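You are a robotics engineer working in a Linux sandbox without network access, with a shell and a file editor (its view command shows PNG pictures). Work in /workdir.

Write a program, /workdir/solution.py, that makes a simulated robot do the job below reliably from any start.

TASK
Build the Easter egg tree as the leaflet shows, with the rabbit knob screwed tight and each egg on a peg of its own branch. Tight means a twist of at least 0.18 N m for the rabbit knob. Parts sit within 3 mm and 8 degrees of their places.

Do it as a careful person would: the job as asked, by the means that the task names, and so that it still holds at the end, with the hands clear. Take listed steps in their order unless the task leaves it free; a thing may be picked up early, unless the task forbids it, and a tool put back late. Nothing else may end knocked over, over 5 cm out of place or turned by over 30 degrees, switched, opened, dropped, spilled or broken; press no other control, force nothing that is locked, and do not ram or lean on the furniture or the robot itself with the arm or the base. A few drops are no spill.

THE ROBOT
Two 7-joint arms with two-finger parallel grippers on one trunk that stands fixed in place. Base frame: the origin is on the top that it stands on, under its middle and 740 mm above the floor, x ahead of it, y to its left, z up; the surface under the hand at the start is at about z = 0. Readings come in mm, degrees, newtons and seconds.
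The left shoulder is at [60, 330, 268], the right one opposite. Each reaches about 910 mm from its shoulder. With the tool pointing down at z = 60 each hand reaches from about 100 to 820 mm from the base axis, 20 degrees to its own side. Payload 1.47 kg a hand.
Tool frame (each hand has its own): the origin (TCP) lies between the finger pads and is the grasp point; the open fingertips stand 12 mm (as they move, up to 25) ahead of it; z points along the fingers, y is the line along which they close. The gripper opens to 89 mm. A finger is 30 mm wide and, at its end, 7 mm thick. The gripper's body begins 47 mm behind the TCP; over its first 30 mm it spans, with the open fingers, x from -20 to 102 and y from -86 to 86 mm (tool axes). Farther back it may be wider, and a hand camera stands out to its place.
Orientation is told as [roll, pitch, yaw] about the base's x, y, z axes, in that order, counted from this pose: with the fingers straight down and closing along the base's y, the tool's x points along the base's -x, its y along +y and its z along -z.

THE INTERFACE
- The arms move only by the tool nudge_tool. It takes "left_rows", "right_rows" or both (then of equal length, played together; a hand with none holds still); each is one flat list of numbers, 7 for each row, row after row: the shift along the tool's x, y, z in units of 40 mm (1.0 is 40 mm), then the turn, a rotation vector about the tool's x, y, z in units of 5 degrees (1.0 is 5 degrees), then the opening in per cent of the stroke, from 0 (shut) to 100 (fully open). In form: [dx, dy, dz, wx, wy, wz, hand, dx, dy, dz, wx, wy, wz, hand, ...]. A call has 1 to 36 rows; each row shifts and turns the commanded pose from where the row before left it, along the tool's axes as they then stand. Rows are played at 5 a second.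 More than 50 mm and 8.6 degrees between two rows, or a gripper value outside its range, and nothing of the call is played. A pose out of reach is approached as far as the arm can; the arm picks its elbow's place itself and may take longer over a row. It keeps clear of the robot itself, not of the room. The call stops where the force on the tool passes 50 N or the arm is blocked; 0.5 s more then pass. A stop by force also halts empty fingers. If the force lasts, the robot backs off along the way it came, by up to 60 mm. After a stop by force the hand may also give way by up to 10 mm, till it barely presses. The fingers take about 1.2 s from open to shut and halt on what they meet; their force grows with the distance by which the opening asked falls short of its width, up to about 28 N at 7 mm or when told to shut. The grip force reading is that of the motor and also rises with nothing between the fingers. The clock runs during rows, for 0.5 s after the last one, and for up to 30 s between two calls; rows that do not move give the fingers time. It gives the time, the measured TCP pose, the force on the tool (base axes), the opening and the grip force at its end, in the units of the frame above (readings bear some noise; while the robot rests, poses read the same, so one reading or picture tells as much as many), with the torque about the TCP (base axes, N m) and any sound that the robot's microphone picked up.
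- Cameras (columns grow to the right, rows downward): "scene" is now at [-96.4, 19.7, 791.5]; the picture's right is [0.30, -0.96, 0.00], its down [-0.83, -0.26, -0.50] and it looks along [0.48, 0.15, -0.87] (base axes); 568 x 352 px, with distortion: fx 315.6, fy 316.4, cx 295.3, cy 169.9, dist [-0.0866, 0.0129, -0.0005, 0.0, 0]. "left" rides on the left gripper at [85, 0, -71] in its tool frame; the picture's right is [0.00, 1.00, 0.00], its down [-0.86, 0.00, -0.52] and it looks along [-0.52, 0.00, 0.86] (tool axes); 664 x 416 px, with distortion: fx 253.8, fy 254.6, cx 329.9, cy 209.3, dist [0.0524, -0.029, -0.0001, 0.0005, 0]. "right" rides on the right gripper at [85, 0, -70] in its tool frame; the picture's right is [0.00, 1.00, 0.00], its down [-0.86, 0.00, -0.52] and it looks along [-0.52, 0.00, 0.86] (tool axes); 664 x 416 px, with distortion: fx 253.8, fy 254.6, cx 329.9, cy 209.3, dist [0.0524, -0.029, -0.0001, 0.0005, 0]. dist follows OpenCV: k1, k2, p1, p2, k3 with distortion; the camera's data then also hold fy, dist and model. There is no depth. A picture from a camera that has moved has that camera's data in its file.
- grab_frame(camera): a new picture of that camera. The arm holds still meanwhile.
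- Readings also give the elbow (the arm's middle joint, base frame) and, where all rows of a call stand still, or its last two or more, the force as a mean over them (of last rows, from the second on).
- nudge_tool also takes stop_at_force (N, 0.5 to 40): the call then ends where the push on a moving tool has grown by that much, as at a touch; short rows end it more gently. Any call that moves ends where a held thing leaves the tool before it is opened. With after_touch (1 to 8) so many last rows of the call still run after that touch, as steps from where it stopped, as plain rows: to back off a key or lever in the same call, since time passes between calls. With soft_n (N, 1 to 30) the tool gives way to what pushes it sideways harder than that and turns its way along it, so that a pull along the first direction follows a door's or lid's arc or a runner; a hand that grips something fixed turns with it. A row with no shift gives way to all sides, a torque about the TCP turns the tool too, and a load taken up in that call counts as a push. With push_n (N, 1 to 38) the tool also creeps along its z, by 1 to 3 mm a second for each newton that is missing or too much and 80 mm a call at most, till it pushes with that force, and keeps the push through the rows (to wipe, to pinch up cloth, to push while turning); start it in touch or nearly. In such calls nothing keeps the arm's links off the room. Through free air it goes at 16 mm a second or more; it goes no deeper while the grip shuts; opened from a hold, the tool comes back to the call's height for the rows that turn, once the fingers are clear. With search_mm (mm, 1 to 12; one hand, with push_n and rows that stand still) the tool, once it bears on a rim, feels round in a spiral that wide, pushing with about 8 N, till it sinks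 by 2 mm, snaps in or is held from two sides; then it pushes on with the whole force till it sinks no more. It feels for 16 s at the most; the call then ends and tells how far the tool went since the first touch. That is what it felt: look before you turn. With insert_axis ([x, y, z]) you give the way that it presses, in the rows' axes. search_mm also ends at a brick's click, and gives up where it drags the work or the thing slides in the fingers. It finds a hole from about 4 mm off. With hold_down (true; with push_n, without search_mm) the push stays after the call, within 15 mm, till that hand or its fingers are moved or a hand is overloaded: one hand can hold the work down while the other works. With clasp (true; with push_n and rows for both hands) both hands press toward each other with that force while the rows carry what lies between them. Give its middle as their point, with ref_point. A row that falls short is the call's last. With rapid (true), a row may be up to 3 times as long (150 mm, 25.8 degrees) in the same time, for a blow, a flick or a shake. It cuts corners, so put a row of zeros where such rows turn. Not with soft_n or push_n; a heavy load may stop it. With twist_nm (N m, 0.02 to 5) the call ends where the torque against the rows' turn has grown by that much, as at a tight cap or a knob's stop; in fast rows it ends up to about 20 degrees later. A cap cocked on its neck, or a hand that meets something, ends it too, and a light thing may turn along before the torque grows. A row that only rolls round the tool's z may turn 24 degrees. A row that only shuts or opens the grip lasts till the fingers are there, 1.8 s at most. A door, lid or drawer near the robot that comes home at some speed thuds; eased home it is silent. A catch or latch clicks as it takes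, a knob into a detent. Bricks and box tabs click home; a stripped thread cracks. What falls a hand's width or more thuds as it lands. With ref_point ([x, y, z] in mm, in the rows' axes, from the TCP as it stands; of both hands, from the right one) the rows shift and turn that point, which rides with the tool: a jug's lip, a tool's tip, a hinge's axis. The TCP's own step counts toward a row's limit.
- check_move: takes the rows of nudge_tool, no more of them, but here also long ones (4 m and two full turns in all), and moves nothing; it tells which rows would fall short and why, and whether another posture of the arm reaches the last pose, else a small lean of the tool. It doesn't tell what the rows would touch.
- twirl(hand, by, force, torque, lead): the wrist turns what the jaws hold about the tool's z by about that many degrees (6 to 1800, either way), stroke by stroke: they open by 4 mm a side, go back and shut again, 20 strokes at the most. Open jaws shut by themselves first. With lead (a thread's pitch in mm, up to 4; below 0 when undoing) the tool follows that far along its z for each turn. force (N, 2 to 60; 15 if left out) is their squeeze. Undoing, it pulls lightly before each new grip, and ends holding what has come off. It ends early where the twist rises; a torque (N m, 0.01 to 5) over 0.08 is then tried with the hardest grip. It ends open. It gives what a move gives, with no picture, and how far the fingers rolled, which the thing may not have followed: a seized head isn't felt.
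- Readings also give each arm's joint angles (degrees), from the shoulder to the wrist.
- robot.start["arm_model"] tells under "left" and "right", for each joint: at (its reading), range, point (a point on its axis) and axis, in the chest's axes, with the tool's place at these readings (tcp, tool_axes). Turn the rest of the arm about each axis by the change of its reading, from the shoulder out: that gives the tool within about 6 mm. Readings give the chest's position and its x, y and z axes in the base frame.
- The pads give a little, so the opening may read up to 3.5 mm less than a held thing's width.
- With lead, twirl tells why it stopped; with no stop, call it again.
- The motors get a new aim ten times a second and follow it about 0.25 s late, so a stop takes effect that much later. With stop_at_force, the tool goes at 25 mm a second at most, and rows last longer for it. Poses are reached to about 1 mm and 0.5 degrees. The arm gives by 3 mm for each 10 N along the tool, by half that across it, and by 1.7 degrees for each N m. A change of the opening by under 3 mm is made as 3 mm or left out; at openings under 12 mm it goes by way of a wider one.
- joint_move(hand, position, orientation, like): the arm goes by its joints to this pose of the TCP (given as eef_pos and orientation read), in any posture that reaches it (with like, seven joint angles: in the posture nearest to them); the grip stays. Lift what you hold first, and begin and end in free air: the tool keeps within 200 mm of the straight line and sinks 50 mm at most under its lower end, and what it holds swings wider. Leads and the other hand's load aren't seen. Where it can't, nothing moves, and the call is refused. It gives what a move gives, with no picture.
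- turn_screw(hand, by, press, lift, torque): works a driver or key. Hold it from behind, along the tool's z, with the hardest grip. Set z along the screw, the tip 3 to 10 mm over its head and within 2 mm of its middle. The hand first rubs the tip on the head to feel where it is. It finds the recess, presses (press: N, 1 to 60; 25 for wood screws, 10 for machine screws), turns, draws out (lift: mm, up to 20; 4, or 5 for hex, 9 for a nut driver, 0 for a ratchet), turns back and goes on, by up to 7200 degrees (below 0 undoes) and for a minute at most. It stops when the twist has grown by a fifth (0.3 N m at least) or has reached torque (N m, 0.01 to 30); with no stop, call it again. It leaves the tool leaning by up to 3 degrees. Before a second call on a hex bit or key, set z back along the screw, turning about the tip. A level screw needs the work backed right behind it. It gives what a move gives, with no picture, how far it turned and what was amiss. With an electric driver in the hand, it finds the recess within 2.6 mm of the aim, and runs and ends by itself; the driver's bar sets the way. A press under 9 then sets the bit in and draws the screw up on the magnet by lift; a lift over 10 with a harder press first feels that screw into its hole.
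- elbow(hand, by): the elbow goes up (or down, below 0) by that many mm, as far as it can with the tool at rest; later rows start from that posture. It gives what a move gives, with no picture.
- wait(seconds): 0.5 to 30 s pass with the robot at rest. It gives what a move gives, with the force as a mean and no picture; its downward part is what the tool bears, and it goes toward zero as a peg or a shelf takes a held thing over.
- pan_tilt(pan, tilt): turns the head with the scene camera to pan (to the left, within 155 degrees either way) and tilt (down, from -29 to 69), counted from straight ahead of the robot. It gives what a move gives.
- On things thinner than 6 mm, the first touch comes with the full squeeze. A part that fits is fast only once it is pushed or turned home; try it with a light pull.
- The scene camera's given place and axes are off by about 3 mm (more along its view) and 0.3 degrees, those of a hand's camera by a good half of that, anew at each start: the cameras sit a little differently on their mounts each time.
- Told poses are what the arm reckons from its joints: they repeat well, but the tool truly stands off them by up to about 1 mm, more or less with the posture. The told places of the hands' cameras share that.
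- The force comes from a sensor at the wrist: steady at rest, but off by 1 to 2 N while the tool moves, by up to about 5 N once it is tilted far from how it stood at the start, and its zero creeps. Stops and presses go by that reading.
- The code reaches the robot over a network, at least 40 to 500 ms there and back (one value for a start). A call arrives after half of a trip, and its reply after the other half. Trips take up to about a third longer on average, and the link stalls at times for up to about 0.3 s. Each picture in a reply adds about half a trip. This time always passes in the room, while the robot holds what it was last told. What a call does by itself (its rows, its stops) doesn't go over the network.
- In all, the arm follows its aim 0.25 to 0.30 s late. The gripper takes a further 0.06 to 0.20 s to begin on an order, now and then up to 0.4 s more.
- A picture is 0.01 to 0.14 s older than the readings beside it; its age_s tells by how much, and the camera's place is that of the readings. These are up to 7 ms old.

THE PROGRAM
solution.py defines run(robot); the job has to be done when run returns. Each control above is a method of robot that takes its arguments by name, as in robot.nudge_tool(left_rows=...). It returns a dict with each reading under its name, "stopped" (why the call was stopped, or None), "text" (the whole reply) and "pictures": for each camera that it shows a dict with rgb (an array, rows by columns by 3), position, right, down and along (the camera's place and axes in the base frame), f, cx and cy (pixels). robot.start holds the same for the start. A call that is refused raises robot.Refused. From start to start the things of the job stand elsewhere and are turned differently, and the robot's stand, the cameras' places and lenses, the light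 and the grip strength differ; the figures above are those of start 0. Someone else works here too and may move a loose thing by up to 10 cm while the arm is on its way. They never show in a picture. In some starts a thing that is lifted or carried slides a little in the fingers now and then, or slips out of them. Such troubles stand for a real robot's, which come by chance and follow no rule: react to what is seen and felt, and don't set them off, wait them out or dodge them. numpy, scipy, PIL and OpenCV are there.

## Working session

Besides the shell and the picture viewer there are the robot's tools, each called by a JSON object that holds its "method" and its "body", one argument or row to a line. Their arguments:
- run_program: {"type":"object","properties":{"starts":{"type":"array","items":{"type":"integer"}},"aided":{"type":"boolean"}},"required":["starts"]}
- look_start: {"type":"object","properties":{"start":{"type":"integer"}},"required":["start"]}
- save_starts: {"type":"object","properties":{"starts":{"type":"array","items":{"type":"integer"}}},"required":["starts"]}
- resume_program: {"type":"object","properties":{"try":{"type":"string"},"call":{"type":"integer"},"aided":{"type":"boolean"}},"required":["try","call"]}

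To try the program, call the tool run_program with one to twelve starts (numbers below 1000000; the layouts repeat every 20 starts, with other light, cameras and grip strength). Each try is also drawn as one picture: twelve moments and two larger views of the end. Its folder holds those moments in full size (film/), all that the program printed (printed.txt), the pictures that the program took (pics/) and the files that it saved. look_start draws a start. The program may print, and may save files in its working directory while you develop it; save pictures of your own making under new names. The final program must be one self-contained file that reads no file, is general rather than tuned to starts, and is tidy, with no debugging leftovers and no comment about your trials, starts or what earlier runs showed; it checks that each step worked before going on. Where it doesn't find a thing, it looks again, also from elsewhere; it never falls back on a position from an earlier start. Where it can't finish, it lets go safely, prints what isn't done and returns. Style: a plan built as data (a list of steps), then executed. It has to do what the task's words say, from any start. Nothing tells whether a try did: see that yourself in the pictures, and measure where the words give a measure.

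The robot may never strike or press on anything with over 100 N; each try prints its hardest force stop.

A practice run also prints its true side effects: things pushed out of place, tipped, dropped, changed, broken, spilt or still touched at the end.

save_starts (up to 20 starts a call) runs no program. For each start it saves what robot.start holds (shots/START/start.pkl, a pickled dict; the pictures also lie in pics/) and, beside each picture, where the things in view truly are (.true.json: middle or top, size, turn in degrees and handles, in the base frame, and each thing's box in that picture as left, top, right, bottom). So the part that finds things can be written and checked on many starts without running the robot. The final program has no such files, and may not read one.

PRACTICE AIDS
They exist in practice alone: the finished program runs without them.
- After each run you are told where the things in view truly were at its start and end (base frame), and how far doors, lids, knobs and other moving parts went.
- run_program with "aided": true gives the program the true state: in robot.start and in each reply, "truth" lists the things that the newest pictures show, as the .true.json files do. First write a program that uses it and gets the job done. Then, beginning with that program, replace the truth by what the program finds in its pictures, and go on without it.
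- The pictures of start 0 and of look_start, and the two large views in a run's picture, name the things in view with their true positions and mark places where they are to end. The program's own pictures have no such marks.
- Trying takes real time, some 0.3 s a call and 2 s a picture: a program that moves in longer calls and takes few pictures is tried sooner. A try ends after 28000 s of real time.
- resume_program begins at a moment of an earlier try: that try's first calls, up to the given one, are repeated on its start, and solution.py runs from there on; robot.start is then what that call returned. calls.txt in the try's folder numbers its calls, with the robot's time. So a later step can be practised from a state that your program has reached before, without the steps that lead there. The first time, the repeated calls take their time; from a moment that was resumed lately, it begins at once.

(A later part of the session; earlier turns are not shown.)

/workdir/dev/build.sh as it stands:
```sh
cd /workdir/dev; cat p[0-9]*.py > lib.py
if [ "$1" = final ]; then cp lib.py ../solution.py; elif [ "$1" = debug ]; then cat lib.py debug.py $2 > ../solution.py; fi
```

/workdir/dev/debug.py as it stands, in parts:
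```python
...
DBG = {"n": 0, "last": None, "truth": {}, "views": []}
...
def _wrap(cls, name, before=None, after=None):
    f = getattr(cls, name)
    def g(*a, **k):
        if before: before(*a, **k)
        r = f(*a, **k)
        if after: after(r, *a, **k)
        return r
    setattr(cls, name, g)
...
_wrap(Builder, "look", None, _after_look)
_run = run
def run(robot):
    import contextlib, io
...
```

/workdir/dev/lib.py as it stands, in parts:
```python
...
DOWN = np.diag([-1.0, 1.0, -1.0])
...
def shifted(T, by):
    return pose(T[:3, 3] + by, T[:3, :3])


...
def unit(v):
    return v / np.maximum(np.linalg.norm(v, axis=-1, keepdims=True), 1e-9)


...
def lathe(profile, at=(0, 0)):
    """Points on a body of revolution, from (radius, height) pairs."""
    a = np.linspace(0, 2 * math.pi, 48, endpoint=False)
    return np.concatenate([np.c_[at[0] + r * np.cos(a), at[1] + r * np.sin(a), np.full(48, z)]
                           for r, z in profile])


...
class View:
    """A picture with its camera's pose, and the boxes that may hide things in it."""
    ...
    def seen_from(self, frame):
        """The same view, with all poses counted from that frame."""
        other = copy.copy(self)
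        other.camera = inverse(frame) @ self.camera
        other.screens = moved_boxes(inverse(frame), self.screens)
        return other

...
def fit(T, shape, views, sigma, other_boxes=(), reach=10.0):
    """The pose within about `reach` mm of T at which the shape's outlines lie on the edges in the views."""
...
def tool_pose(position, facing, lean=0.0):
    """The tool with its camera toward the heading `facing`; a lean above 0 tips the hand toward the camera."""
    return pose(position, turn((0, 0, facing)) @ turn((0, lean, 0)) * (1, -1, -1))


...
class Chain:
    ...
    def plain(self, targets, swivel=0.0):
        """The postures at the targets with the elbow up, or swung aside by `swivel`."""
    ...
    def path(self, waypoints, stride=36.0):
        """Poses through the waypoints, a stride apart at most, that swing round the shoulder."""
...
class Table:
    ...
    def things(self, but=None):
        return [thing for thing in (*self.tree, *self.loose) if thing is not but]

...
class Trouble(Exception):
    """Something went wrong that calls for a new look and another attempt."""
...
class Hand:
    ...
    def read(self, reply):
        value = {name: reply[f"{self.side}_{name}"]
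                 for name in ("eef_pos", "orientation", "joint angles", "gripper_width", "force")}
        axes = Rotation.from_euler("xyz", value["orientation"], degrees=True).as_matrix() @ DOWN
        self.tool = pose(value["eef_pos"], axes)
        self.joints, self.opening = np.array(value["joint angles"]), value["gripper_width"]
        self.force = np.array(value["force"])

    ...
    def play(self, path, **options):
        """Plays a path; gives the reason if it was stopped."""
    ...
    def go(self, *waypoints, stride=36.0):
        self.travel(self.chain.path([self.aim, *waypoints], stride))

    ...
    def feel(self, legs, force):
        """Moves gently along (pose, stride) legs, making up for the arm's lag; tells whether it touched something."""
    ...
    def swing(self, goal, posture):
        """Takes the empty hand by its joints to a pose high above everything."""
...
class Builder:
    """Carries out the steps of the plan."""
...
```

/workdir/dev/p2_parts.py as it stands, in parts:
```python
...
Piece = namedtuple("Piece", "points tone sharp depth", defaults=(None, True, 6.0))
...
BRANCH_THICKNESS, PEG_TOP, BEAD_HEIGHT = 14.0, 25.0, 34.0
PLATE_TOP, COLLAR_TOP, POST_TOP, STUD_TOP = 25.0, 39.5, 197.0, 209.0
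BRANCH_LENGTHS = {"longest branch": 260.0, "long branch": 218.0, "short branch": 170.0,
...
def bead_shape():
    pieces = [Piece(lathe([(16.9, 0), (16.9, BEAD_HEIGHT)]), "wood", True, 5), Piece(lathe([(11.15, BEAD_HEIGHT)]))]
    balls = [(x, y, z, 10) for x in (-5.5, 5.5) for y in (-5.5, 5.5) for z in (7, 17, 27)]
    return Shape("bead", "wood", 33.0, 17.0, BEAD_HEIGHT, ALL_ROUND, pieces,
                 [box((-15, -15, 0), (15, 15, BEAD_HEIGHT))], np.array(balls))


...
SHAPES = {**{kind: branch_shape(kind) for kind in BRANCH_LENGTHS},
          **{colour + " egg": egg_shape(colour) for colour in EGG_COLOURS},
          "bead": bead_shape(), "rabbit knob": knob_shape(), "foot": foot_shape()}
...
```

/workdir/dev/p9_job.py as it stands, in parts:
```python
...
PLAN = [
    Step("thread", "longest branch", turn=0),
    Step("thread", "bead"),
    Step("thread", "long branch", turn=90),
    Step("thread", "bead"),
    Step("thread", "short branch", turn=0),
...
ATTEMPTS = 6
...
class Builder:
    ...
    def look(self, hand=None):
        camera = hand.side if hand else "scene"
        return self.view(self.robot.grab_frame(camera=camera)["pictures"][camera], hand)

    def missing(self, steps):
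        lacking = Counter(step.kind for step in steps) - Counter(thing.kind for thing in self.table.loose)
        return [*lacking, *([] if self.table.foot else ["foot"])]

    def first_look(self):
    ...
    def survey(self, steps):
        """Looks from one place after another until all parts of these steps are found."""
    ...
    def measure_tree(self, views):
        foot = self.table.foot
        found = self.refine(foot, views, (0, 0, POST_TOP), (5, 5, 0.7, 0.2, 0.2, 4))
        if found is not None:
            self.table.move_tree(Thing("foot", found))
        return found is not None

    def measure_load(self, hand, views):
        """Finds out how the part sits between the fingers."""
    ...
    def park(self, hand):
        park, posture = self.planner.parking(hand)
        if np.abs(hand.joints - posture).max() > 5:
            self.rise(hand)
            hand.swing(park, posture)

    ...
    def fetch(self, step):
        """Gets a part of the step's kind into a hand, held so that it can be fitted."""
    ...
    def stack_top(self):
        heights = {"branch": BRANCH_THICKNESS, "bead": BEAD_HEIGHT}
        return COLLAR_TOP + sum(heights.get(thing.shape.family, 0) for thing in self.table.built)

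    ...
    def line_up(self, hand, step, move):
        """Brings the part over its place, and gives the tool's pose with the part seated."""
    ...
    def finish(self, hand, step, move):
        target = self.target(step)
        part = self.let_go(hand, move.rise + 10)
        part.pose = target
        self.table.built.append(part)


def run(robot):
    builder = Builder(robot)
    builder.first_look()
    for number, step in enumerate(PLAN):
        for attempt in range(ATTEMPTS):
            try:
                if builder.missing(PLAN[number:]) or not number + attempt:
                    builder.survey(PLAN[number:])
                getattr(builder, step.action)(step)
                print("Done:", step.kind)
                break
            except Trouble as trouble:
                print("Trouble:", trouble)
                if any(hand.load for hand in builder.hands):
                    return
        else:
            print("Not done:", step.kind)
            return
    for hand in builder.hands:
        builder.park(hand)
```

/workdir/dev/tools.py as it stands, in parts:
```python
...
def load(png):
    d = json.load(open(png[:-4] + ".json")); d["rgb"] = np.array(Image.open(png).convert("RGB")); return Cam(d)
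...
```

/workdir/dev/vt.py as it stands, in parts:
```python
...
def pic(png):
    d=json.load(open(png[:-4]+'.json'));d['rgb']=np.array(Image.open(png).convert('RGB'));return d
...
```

View /workdir/runs/010_start0/d030_load.jpg

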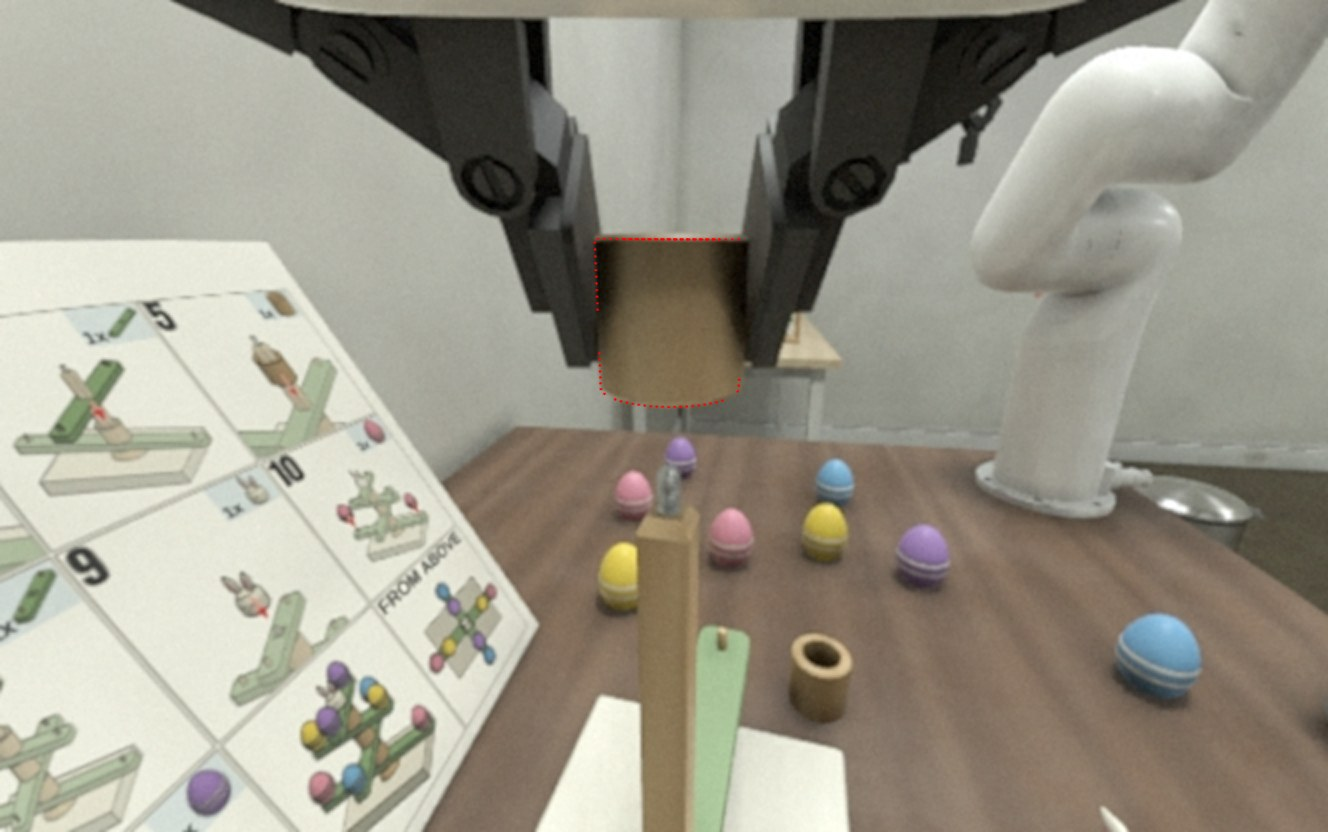

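View /workdir/runs/010_start0/d030_foot.jpg

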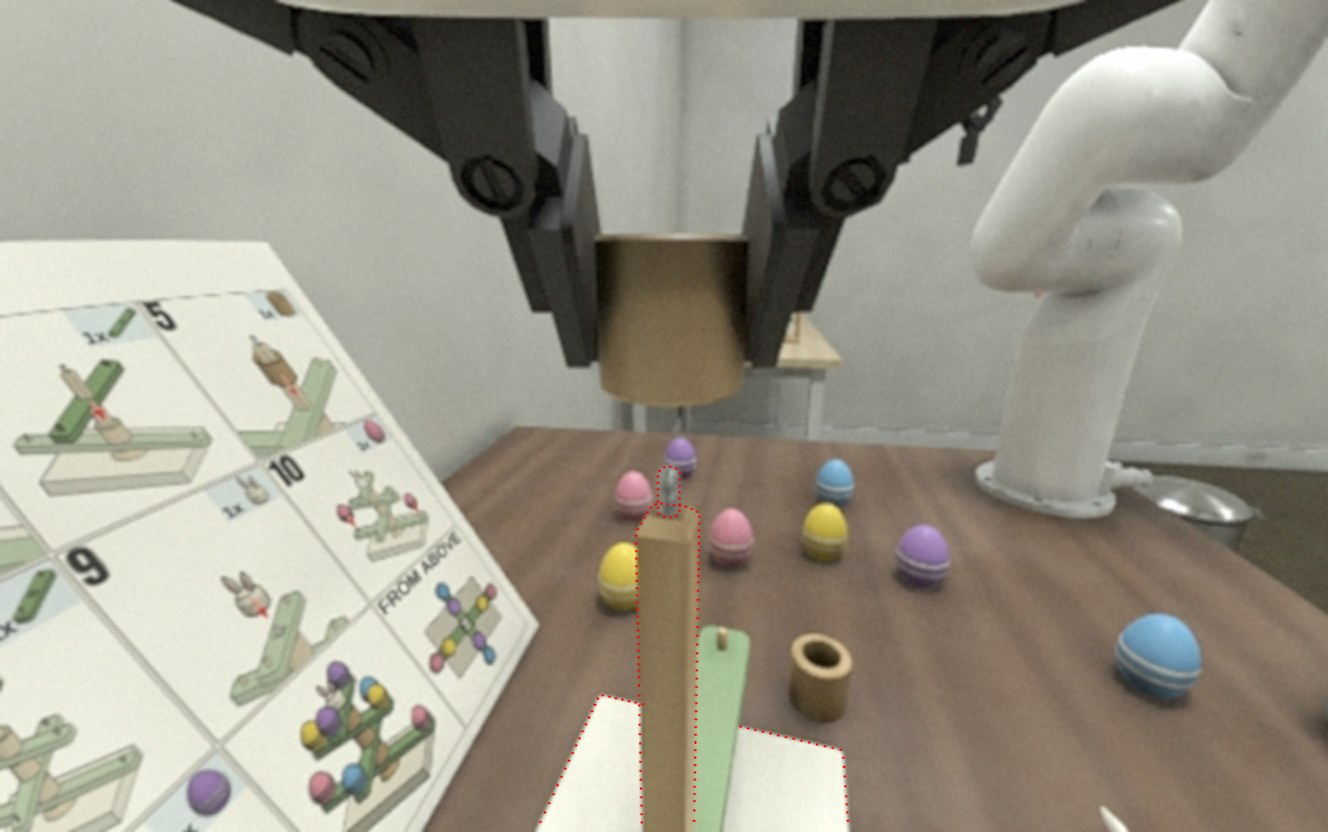

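```bash
cd /workdir/dev; cat vt.py; cat tools.py | head -50; ls /workdir/runs/010_start0/pics; python3 - <<'EOF'
import pickle,numpy as np,glob
from PIL import Image
d=pickle.load(open('/workdir/runs/010_start0/v030.pkl','rb')); np.set_printoptions(suppress=True,precision=2)
print(d['camera']); print(d['tool'])
f=sorted(glob.glob('/workdir/runs/010_start0/pics/*left.png'))[-1]; print(f)
im=Image.open(f).rotate(180).crop((280,100,390,280)).resize((770,1260),Image.BICUBIC); im.save('/workdir/pics/z.png')
EOF
```

```text
import json,pickle,glob,sys,time
from PIL import Image
from lib import *
import tools
from tools import sheet, rot_of
np.set_printoptions(suppress=True,precision=2,linewidth=180)
def pic(png):
    d=json.load(open(png[:-4]+'.json'));d['rgb']=np.array(Image.open(png).convert('RGB'));return d
def toolpose(st,s): return pose(st[s+'_eef_pos'],rot_of(st[s+'_orientation']))
def draw(view,items,S=3,crop=None,gamma=.8):
    im=cv2.resize((255*(view.rgb/255)**gamma).astype(np.uint8),None,fx=S,fy=S,interpolation=cv2.INTER_CUBIC);allp=[]
    for T,pieces,boxes in items:
        for p in pieces:
            pts,n=outline(view,apply(T,p.points))
            if not len(pts): continue
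            ok=view.shows(pts,[(m,h-.6) for m,h in moved_boxes(T,boxes)])
            for (u,v) in view.project(pts[ok]):
                cv2.circle(im,(int(((u+.5)*S-.5)*16),int(((v+.5)*S-.5)*16)),12,(255,0,0) if p.sharp else (0,0,255),-1,cv2.LINE_AA,4);allp.append((u,v))
    if crop and not allp: return im[:crop*S,:crop*S]
    if crop and allp:
        c=np.clip(((np.min(allp,0)+np.max(allp,0))/2).astype(int),crop//2,view.size-crop//2);im=im[(c[1]-crop//2)*S:(c[1]+crop//2)*S,(c[0]-crop//2)*S:(c[0]+crop//2)*S]
    return im
import json, pickle, glob, sys
from PIL import Image
from base import *
def load(png):
    d = json.load(open(png[:-4] + ".json")); d["rgb"] = np.array(Image.open(png).convert("RGB")); return Cam(d)
def sheet(files, out, cols=2, rot=180, scale=1):
    ims=[(Image.open(f).convert('RGB') if isinstance(f,str) else Image.fromarray(f)) for f in files]
    ims=[im.rotate(rot) for im in ims]
    ims=[im.resize((int(im.width*scale),int(im.height*scale)),Image.LANCZOS) for im in ims]
    w=max(i.width for i in ims);h=max(i.height for i in ims)
    W=Image.new('RGB',(w*cols,h*((len(ims)+cols-1)//cols)))
    for j,im in enumerate(ims): W.paste(im,((j%cols)*w,(j//cols)*h))
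    W.save(out)
def tri(obs):
    A=np.zeros((3,3));b=np.zeros(3)
    for c,uv in obs:
        d=c.rays(np.array([uv],float))[0];M=np.eye(3)-np.outer(d,d);A+=M;b+=M@c.pos
    P=np.linalg.solve(A,b)
    return P,[np.round(c.project(P)-uv,1) for c,uv in obs]
def rect(c,o,u,v,W,H,res):
    xs,ys=np.meshgrid(np.arange(0,W,res),np.arange(0,H,res))
    P=np.asarray(o)+xs[...,None]*np.asarray(u)+ys[...,None]*np.asarray(v)
    uv=c.project(P).astype(np.float32)
    return cv2.remap(c.rgb,uv[...,0],uv[...,1],cv2.INTER_CUBIC)
def grid(im,x0,y0,res,step=10,flipy=True):
    im=np.ascontiguousarray(im.copy());H,W=im.shape[:2]
    for x in np.arange(math.ceil(x0/step)*step,x0+W*res,step):
        px=int(round((x-x0)/res));cv2.line(im,(px,0),(px,8),(255,0,0),1);cv2.putText(im,'%g'%x,(px-8,20),0,.35,(255,0,0),1)
        for y in np.arange(math.floor(y0/step)*step,y0-H*res,-step):
            py=int(round((y0-y)/res));cv2.circle(im,(px,py),1,(255,0,0),-1)
    for y in np.arange(math.floor(y0/step)*step,y0-H*res,-step):
        py=int(round((y0-y)/res));cv2.line(im,(0,py),(8,py),(255,0,0),1);cv2.putText(im,'%g'%y,(10,py+4),0,.35,(255,0,0),1)
    return im
def plane(c,o,u,v,x0,x1,y0,y1,res,step=10):
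    o,u,v=map(lambda a:np.asarray(a,float),(o,u,v))
    return grid(rect(c,o+u*x0+v*y1,u,-v,x1-x0,y1-y0,res),x0,y1,res,step)
000_left.json
000_left.png
000_right.json
000_right.png
000_scene.json
000_scene.png
006_scene.json
006_scene.png
008_left.json
008_left.png
012_left.json
012_left.png
020_left.json
020_left.png
032_left.json
032_left.png
040_left.json
040_left.png
[[  0.99   0.04   0.14 396.5 ]
 [  0.15  -0.3   -0.94 259.78]
 [  0.     0.95  -0.3  262.05]
 [  0.     0.     0.     1.  ]]
[[ -0.11   0.99   0.1  411.77]
 [  0.74   0.15  -0.65 151.4 ]
 [ -0.66  -0.    -0.75 264.48]
 [  0.     0.     0.     1.  ]]
/workdir/runs/010_start0/pics/040_left.png
```

View /workdir/pics/z.png

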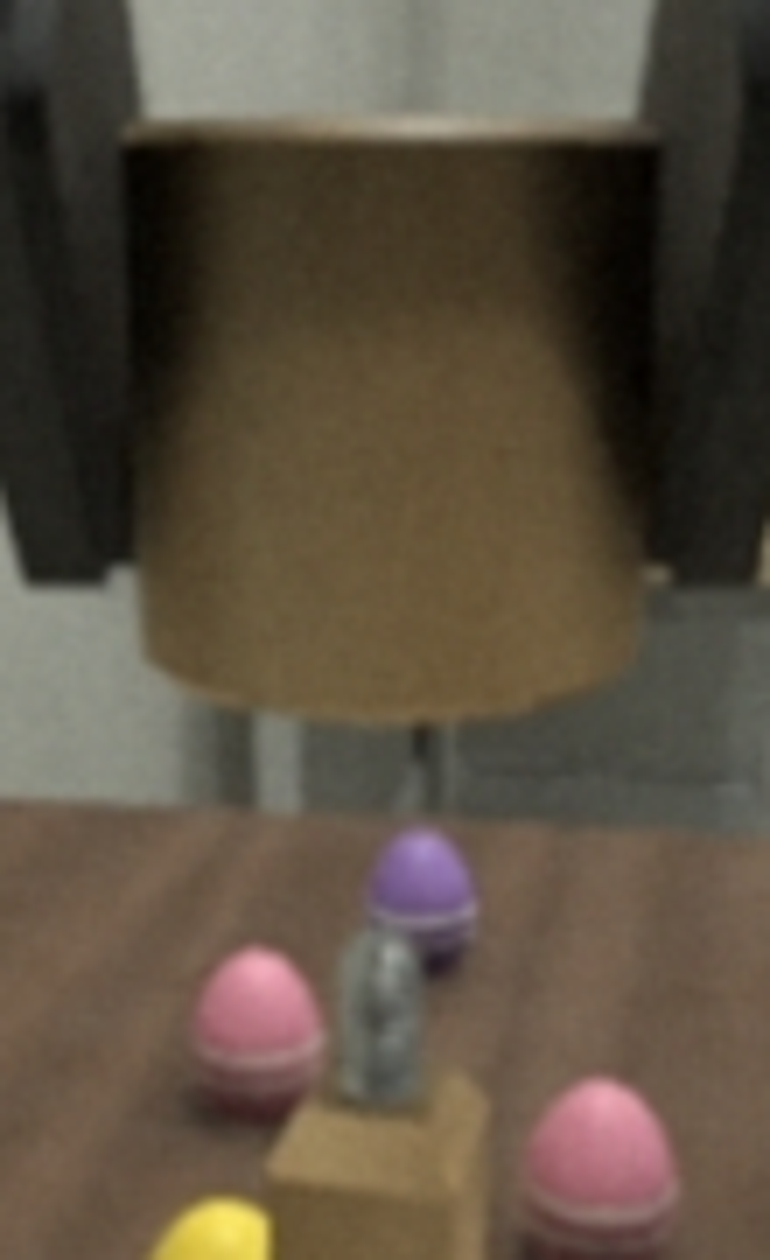

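```bash
cd /workdir/dev; python3 - <<'EOF'
s=open('p2_parts.py').read()
s=s.replace("25.0, 39.5,","25.0, 40.0,")
s=s.replace('''    pieces = [Piece(lathe([(16.9, 0), (16.9, BEAD_HEIGHT)]), "wood", True, 5), Piece(lathe([(11.15, BEAD_HEIGHT)]))]''','''    pieces = [Piece(lathe([(17, 1), (17, BEAD_HEIGHT - 1)]), "wood", True, 5), Piece(lathe([(11.15, BEAD_HEIGHT)]))]''')
open('p2_parts.py','w').write(s)
EOF
sh build.sh
cat > t_load.py <<'EOF'
from vt import *
def vload(run,n):
    d=pickle.load(open(f'{run}/v{n:03d}.pkl','rb'))
    best=None
    for f in glob.glob(f'{run}/pics/*_{d["side"]}.json'):
        p=json.load(open(f)); e=np.linalg.norm(np.array(p['position'])-d['camera'][:3,3])
        if best is None or e<best[0]: best=(e,f)
    v=View(pic(best[1][:-5]+'.png'),table_tone=d['tone']); v.camera=d['camera']; v.tool=d['tool']; v.screens=d['screens']
    return v,d
if __name__=='__main__':
    v,d=vload('/workdir/runs/010_start0',30)
    k,T=d['load']
    for sig in ((2,.5,2,.5,2.5,.5),(6,.5,6,.5,2.5,.5),(6,.5,6,.5,.5,.5)):
        f=fit(T,SHAPES[k],[v.seen_from(v.tool)],sig,reach=2.5); print((v.tool@f.pose)[:3,3],(v.tool@f.pose)[:3,2],f.support,f.spread,(v.tool@T)[:3,3])
    print([t for t in d['truth'] if t['centre'][2]>100])
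EOF
python3 t_load.py
cat > e4.py <<'EOF'
def _run(robot):
    b = Builder(robot); h = b.hands[0]
    for (x, y, f, l) in ((412, 152, 98, 41), (405, 66, -96, 0), (480, 250, 10, 0)):
        T = tool_pose((x, y, 330), f, l); g = tool_pose((x - 30, y, 380), f, 0)
        h.swing(g, h.chain.plain([g])[0][0]); h.go(T)
        goal = shifted(T, -20 * Z); h.go(goal, stride=5)
        for k in range(3):
            h.go(shifted(h.aim, (goal[:3, 3] - h.tool[:3, 3])))
            print("  ERR", h.tool[:3, 3] - goal[:3, 3])
        for k in range(6):
            goal = shifted(goal, -4 * Z)
            h.play(h.chain.path([h.aim, shifted(h.aim, -4 * Z)], 1.0), stop_at_force=3)
            print("  DOWN", h.tool[:3, 3] - goal[:3, 3])
        for d in ((1.2, 0), (-1.2, 0), (0, 1.2), (0, -1.2)):
            h.go(shifted(h.aim, 4 * Z + (*d, 0)), stride=2); print("  UP", d, h.tool[:3, 3] - goal[:3, 3] - (*d, 4))
            h.play(h.chain.path([h.aim, shifted(h.aim, -4 * Z)], 1.0), stop_at_force=3); print("  DOWN", d, h.tool[:3, 3] - goal[:3, 3] - (*d, 0))
            h.aim0 = None; h.go(shifted(h.aim, (-d[0], -d[1], 0)))
        h.go(g)
EOF
sh build.sh debug e4.py
```

```text
[412.44 144.75 230.59] [-0.   -0.02  1.  ] 0.7294117647058823 [0.29 0.09 0.27 0.39 0.36 0.42] [413.34 140.88 231.23]
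[412.36 145.02 230.61] [-0.   -0.02  1.  ] 0.7710843373493976 [0.29 0.09 0.28 0.4  0.45 0.42] [413.34 140.88 231.23]
[412.91 142.97 230.36] [-0.01  0.    1.  ] 0.6881720430107527 [0.34 0.1  0.35 0.4  0.34 0.42] [413.34 140.88 231.23]
[{'name': 'egg tree foot', 'centre': [415.0, 142.0, 105.0], 'size': [190.0, 130.0, 209.0], 'yaw': -96.0, 'tilt': 0, 'foot_top_z': [0.0, 209.0]}, {'name': 'wooden bead', 'centre': [414.0, 143.0, 248.0], 'size': [34.0, 32.0, 34.0], 'yaw': 121.0, 'tilt': 0, 'foot_top_z': [231.0, 265.0]}]
```

{"method": "run_program", "body": {
  "starts": [0],
  "aided": true
}}

```text
start 0: the program ran to its end; ended at 105 s after 75 calls; force stops 0; side effects: none; picture: runs/011_start0/film.png
truly, at the start (base frame, mm): egg tree foot middle [415.0, 142.0, 105.0], turned -96.0 degrees; longest branch middle [383.0, 414.0, 13.0], turned 7.0 degrees; wooden bead middle [345.0, 2.0, 17.0], turned 91.0 degrees; pink peg egg middle [402.0, -136.0, 25.0], turned -86.0 degrees; pink peg egg middle [503.0, -200.0, 25.0], turned -98.0 degrees; long branch middle [350.0, 651.0, 13.0], turned -160.0 degrees; wooden bead middle [243.0, -37.0, 17.0], turned 82.0 degrees; blue peg egg middle [295.0, -263.0, 25.0], turned 132.0 degrees; blue peg egg middle [137.0, -42.0, 25.0], turned -175.0 degrees; short branch middle [284.0, 345.0, 13.0], turned -4.0 degrees; wooden bead middle [202.0, 217.0, 17.0], turned 77.0 degrees; yellow peg egg middle [319.0, -158.0, 25.0], turned 175.0 degrees; yellow peg egg middle [482.0, -69.0, 25.0], turned 48.0 degrees; shortest branch middle [394.0, 540.0, 13.0], turned 177.0 degrees; purple peg egg middle [246.0, -133.0, 25.0], turned -177.0 degrees; purple peg egg middle [469.0, -305.0, 25.0], turned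 152.0 degrees
truly, at the end (base frame, mm): egg tree foot middle [415.0, 142.0, 105.0], turned -96.0 degrees; longest branch middle [383.0, 414.0, 13.0], turned 7.0 degrees; wooden bead middle [345.0, 2.0, 17.0], turned 91.0 degrees; pink peg egg middle [402.0, -136.0, 25.0], turned -86.0 degrees; pink peg egg middle [503.0, -200.0, 25.0], turned -98.0 degrees; long branch middle [350.0, 651.0, 13.0], turned -160.0 degrees; wooden bead middle [243.0, -37.0, 17.0], turned 82.0 degrees; blue peg egg middle [295.0, -263.0, 25.0], turned 132.0 degrees; blue peg egg middle [137.0, -42.0, 25.0], turned -175.0 degrees; short branch middle [284.0, 345.0, 13.0], turned -4.0 degrees; wooden bead middle [202.0, 217.0, 17.0], turned 77.0 degrees; yellow peg egg middle [319.0, -158.0, 25.0], turned 175.0 degrees; yellow peg egg middle [482.0, -69.0, 25.0], turned 48.0 degrees; shortest branch middle [394.0, 540.0, 13.0], turned 177.0 degrees; purple peg egg middle [246.0, -133.0, 25.0], turned -177.0 degrees; purple peg egg middle [469.0, -305.0, 25.0], turned 152.0 degrees
```

```bash
cd /workdir/runs/011_start0; grep -E "ERR|DOWN|UP|joint" log.txt | cut -c1-120
```

```text
  #1 t=6 joint l n=0  p=[381.8, 151.7, 380.0] o=[0.0, 0.0, -82.0] F=[-0.3, 0.2, 0.1] M=[-0.02, -0.05, 0.0] w=88.8 q=[26,
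  ERR [ 0.2  0.5 -0.2]
  ERR [-0.3 -0.9 -0.1]
  ERR [0.3 0.5 0.9]
  DOWN [ 0.2  0.5 -0.1]
  DOWN [ 0.1  0.3 -0.1]
  DOWN [0.4 0.4 0.1]
  DOWN [ 0.3  0.2 -0.4]
  DOWN [ 0.4  0.1 -1.1]
  DOWN [ 0.2 -0.1 -1.3]
  UP (1.2, 0) [ 0.3  0.4 -1.2]
  DOWN (1.2, 0) [ 0.1  0.2 -1.1]
  UP (-1.2, 0) [ 0.   0.  -1.6]
  DOWN (-1.2, 0) [ 0.   0.1 -1.6]
  UP (0, 1.2) [ 0.2  0.5 -1. ]
  DOWN (0, 1.2) [ 0.2  0.5 -2.6]
  UP (0, -1.2) [ 0.   0.6 -1.9]
  DOWN (0, -1.2) [ 0.   0.7 -1.9]
  #26 t=42 joint l n=0  p=[375.1, 65.8, 380.1] o=[0.1, -0.1, 83.7] F=[-0.3, 0.1, -0.4] M=[-0.01, -0.06, 0.0] w=88.8 q=[4
  ERR [-0.2  0.1  0. ]
  ERR [-0.2  0.1  0. ]
  ERR [-0.2  0.1  0. ]
  DOWN [0.4 0.1 0.1]
  DOWN [ 0.2 -0.2  0.1]
  DOWN [ 0.6 -0.7  0.3]
  DOWN [ 0.6 -0.6 -0.3]
  DOWN [ 0.6 -0.4  0.2]
  DOWN [ 0.6 -0.4  0.3]
  UP (1.2, 0) [ 0.5 -0.2 -0.4]
  DOWN (1.2, 0) [ 0.3 -0.2 -0.2]
  UP (-1.2, 0) [ 0.5 -0.7 -0.8]
  DOWN (-1.2, 0) [ 0.5 -0.1 -0.6]
  UP (0, 1.2) [ 0.5 -0.3 -0.6]
  DOWN (0, 1.2) [ 0.7 -0.2 -0.3]
  UP (0, -1.2) [ 0.4 -0.5 -0.7]
  DOWN (0, -1.2) [ 0.6 -0.5 -0.8]
  #51 t=75 joint l n=0  p=[450.1, 250.6, 380.0] o=[0.2, -0.2, -170.0] F=[-0.2, 0.1, 0.0] M=[-0.02, -0.04, -0.01] w=88.8 
  ERR [-0.1  0.1  0.1]
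  ERR [-0.1  0.1  0.1]
  ERR [ 0.1 -1.3  0.3]
  DOWN [ 0.1 -1.  -0.4]
  DOWN [ 0.  -1.2  0. ]
  DOWN [ 0.2 -0.8 -0.6]
  DOWN [ 0.1 -0.7 -0.4]
  DOWN [ 0.5 -0.8  0.2]
  DOWN [0.6 0.3 0. ]
  UP (1.2, 0) [ 0.6 -0.8  0.1]
  DOWN (1.2, 0) [ 1.1 -1.  -0.7]
  UP (-1.2, 0) [ 0.9 -0.5 -0.6]
  DOWN (-1.2, 0) [ 0.7 -0.5 -0.3]
  UP (0, 1.2) [ 0.4 -0.4 -0.5]
  DOWN (0, 1.2) [ 0.5 -0.3 -0.4]
  UP (0, -1.2) [ 0.3 -0.6 -0.5]
  DOWN (0, -1.2) [ 0.4 -0.7 -0.4]
```

```bash
cd /workdir/dev; python3 - <<'EOF'
s=open('p9_job.py').read()
a=s.index('def run(robot):')
s=s[:a]+'''    def attempt(self, step, steps):
        for attempt in range(ATTEMPTS):
            try:
                if self.missing(steps):
                    self.survey(steps)
                getattr(self, step.action)(step)
                print("Done:", step.kind)
                return True
            except Trouble as trouble:
                print("Trouble:", trouble)
                if any(hand.load for hand in self.hands):
                    return False
        return False

    def carry_out(self, plan):
        while len(self.table.built) < len(plan):
            steps = plan[len(self.table.built):]
            if not self.attempt(steps[0], steps):
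                print("Not done:", steps[0].kind)
                return
        for hand in self.hands:
            self.park(hand)


def run(robot):
    builder = Builder(robot)
    builder.first_look()
    builder.carry_out(PLAN)
'''
s=s.replace("        self.table.built.append(part)\n\n\n    def attempt","        self.table.built.append(part)\n\n    def attempt")
open('p9_job.py','w').write(s)
s=open('debug.py').read()
s=s.replace('''_run = run
''','''class _P(pickle.Pickler):
    def persistent_id(s, o): return "robot" if isinstance(o, _Spy) else None
def _save_state(b, *a):
    with open("state%03d.pkl" % DBG["n"], "wb") as f: _P(f).dump(b)
    print("  STATE", DBG["n"], "built", len(b.table.built))
_wrap(Builder, "attempt", _save_state)
def _resume(robot, folder, n):
    class U(pickle.Unpickler):
        def persistent_load(s, k): return robot
        def find_class(s, m, name): return globals()[name] if name in ("Builder", "Hand", "Chain", "Table", "Planner", "Thing", "Shape", "Piece", "View", "Move", "Step", "Grasp", "Obstacles") else super().find_class(m, name)
    b = U(open(f"/workdir/runs/{folder}/state{n:03d}.pkl", "rb")).load(); DBG["n"] = n
    for t in b.table.things(): t.shape = SHAPES[t.kind]
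    return b
def _truth(word):
    return [(t["name"], t["centre"], t["yaw"], t["tilt"]) for t in DBG["truth"] or [] if any(w in t["name"] for w in word.split("|"))]
_run = run
''')
s=s.replace('''def run(robot):
    import contextlib, io
''','''def run(robot):
    import contextlib, io, sys, types
    sys.modules.setdefault(__name__, types.ModuleType(__name__)).__dict__.update(globals())
''')
open('debug.py','w').write(s)
EOF
cat > e5.py <<'EOF'
_thread = Builder.thread
def _exp(self, step):
    if step.kind != "bead": return _thread(self, step)
    move = self.fetch(step); hand = move.hand
    seat = self.line_up(hand, step, move)
    print("  TRUTH", _truth("foot|bead"))
    base = shifted(seat, -self.stack_top() * Z)
    depth = unit(hand.tool[:3, 0] * (1, 1, 0)); side = np.cross(Z, depth)
    for force, kw in ((3, {}), (9, {})):
        for d, s in ((0, 0), (1, 0), (-1, 0), (2, 0), (-2, 0), (3, 0), (-3, 0), (0, 1.5), (0, -1.5), (0, 3), (0, -3)):
            o = d * depth + s * side
            hand.go(shifted(base, o + 202 * Z), stride=4)
            t0 = hand.tool.copy()
            hit = hand.feel([(shifted(base, o + 186 * Z), 1.0)], force)
            e = hand.tool[:3, 3] - base[:3, 3]
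            print("EXP F", force, "off", d, s, "hit", hit, "at d %.1f s %.1f z %.1f" % (e @ depth, e @ side, e[2]), "F", hand.force)
            hand.go(shifted(hand.aim, (202 - e[2]) * Z), stride=4)
        hand.go(shifted(base, 231 * Z)); v = [self.look(hand)]; self.measure_load(hand, v); self.measure_tree(v); print("  TRUTH", _truth("foot|bead"))
    raise Trouble("end")
Builder.thread = _exp
EOF
sh build.sh debug e5.py
```

```text
(no output)
```

{"method": "run_program", "body": {
  "starts": [0],
  "aided": true
}}

```text
start 0: the program ran to its end; ended at 236 s after 119 calls; force stops 0; side effects: tree bead is still touched; picture: runs/012_start0/film.png
truly, at the start (base frame, mm): egg tree foot middle [415.0, 142.0, 105.0], turned -96.0 degrees; longest branch middle [383.0, 414.0, 13.0], turned 7.0 degrees; wooden bead middle [345.0, 2.0, 17.0], turned 91.0 degrees; pink peg egg middle [402.0, -136.0, 25.0], turned -86.0 degrees; pink peg egg middle [503.0, -200.0, 25.0], turned -98.0 degrees; long branch middle [350.0, 651.0, 13.0], turned -160.0 degrees; wooden bead middle [243.0, -37.0, 17.0], turned 82.0 degrees; blue peg egg middle [295.0, -263.0, 25.0], turned 132.0 degrees; blue peg egg middle [137.0, -42.0, 25.0], turned -175.0 degrees; short branch middle [284.0, 345.0, 13.0], turned -4.0 degrees; wooden bead middle [202.0, 217.0, 17.0], turned 77.0 degrees; yellow peg egg middle [319.0, -158.0, 25.0], turned 175.0 degrees; yellow peg egg middle [482.0, -69.0, 25.0], turned 48.0 degrees; shortest branch middle [394.0, 540.0, 13.0], turned 177.0 degrees; purple peg egg middle [246.0, -133.0, 25.0], turned -177.0 degrees; purple peg egg middle [469.0, -305.0, 25.0], turned 152.0 degrees
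truly, at the end (base frame, mm): egg tree foot middle [412.0, 140.0, 105.0], turned -96.0 degrees; longest branch middle [412.0, 141.0, 53.0], turned -96.0 degrees; wooden bead middle [345.0, 2.0, 17.0], turned 91.0 degrees; pink peg egg middle [402.0, -136.0, 25.0], turned -86.0 degrees; pink peg egg middle [503.0, -200.0, 25.0], turned -98.0 degrees; long branch middle [350.0, 651.0, 13.0], turned -160.0 degrees; wooden bead middle [413.0, 142.0, 248.0], turned 122.0 degrees; blue peg egg middle [295.0, -263.0, 25.0], turned 132.0 degrees; blue peg egg middle [137.0, -42.0, 25.0], turned -175.0 degrees; short branch middle [284.0, 345.0, 13.0], turned -4.0 degrees; wooden bead middle [202.0, 217.0, 17.0], turned 77.0 degrees; yellow peg egg middle [319.0, -158.0, 25.0], turned 175.0 degrees; yellow peg egg middle [482.0, -69.0, 25.0], turned 48.0 degrees; shortest branch middle [394.0, 540.0, 13.0], turned 177.0 degrees; purple peg egg middle [246.0, -133.0, 25.0], turned -177.0 degrees; purple peg egg middle [469.0, -305.0, 25.0], turned 152.0 degrees
Trouble: the fingers did not close on the longest branch
Trouble: the longest branch is not where it was seen
Done: longest branch
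EXP F 3 off 0 0 hit True at d 1.2 s -0.3 z 191.9 F [-0.1  0.1  0.6]
EXP F 3 off 1 0 hit True at d 1.2 s -0.2 z 191.6 F [0.2 0.5 0.6]
EXP F 3 off -1 0 hit True at d 0.8 s -0.2 z 192.6 F [-0.5  0.1  0.5]
EXP F 3 off 2 0 hit True at d 2.7 s 0.5 z 187.8 F [ 0.3  0.3 -0.8]
EXP F 3 off -2 0 hit True at d -0.9 s 0.2 z 193.6 F [-0.6  1.1  0.1]
EXP F 3 off 3 0 hit False at d 3.4 s 0.3 z 185.2 F [-0.2  0.  -0.1]
EXP F 3 off -3 0 hit True at d -0.8 s 0.9 z 193.9 F [-0.8  0.6  0. ]
EXP F 3 off 0 1.5 hit True at d 0.8 s 1.5 z 193.1 F [0.8 0.4 0.5]
EXP F 3 off 0 -1.5 hit True at d 1.3 s -0.6 z 191.9 F [-0.6  0.4 -0.3]
EXP F 3 off 0 3 hit True at d 1.4 s 3.2 z 194.8 F [ 0.4  0.7 -0.1]
EXP F 3 off 0 -3 hit True at d 1.2 s -1.7 z 193.4 F [-0.8  0.9  0.4]
EXP F 9 off 0 0 hit True at d 1.5 s 0.5 z 191.5 F [-0.6  0.7  0.5]
EXP F 9 off 1 0 hit False at d 1.3 s 0.1 z 185.3 F [-0.9  2.4  1.5]
EXP F 9 off -1 0 hit True at d -0.5 s 0.5 z 192.4 F [-1.6  0.4  0.5]
EXP F 9 off 2 0 hit False at d 2.5 s 0.7 z 187.0 F [ 0.  -0.3 -0.2]
EXP F 9 off -2 0 hit True at d -0.7 s 0.4 z 193.0 F [-1.3  1.   0.3]
EXP F 9 off 3 0 hit False at d 1.9 s 0.5 z 184.4 F [-0.4  0.   0.2]
EXP F 9 off -3 0 hit True at d -1.1 s 0.4 z 193.4 F [-1.   2.4  0.6]
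EXP F 9 off 0 1.5 hit False at d 1.1 s 1.3 z 186.4 F [1.9 0.7 0.3]
EXP F 9 off 0 -1.5 hit True at d 0.8 s -1.1 z 192.6 F [-1.6  0.9  0.5]
EXP F 9 off 0 3 hit True at d 1.5 s 3.6 z 192.1 F [-0.4 -0.2 -0.2]
EXP F 9 off 0 -3 hit True at d 0.3 s -1.7 z 194.1 F [-1.7 -0.1  1.2]
Trouble: end
Not done: bead
```

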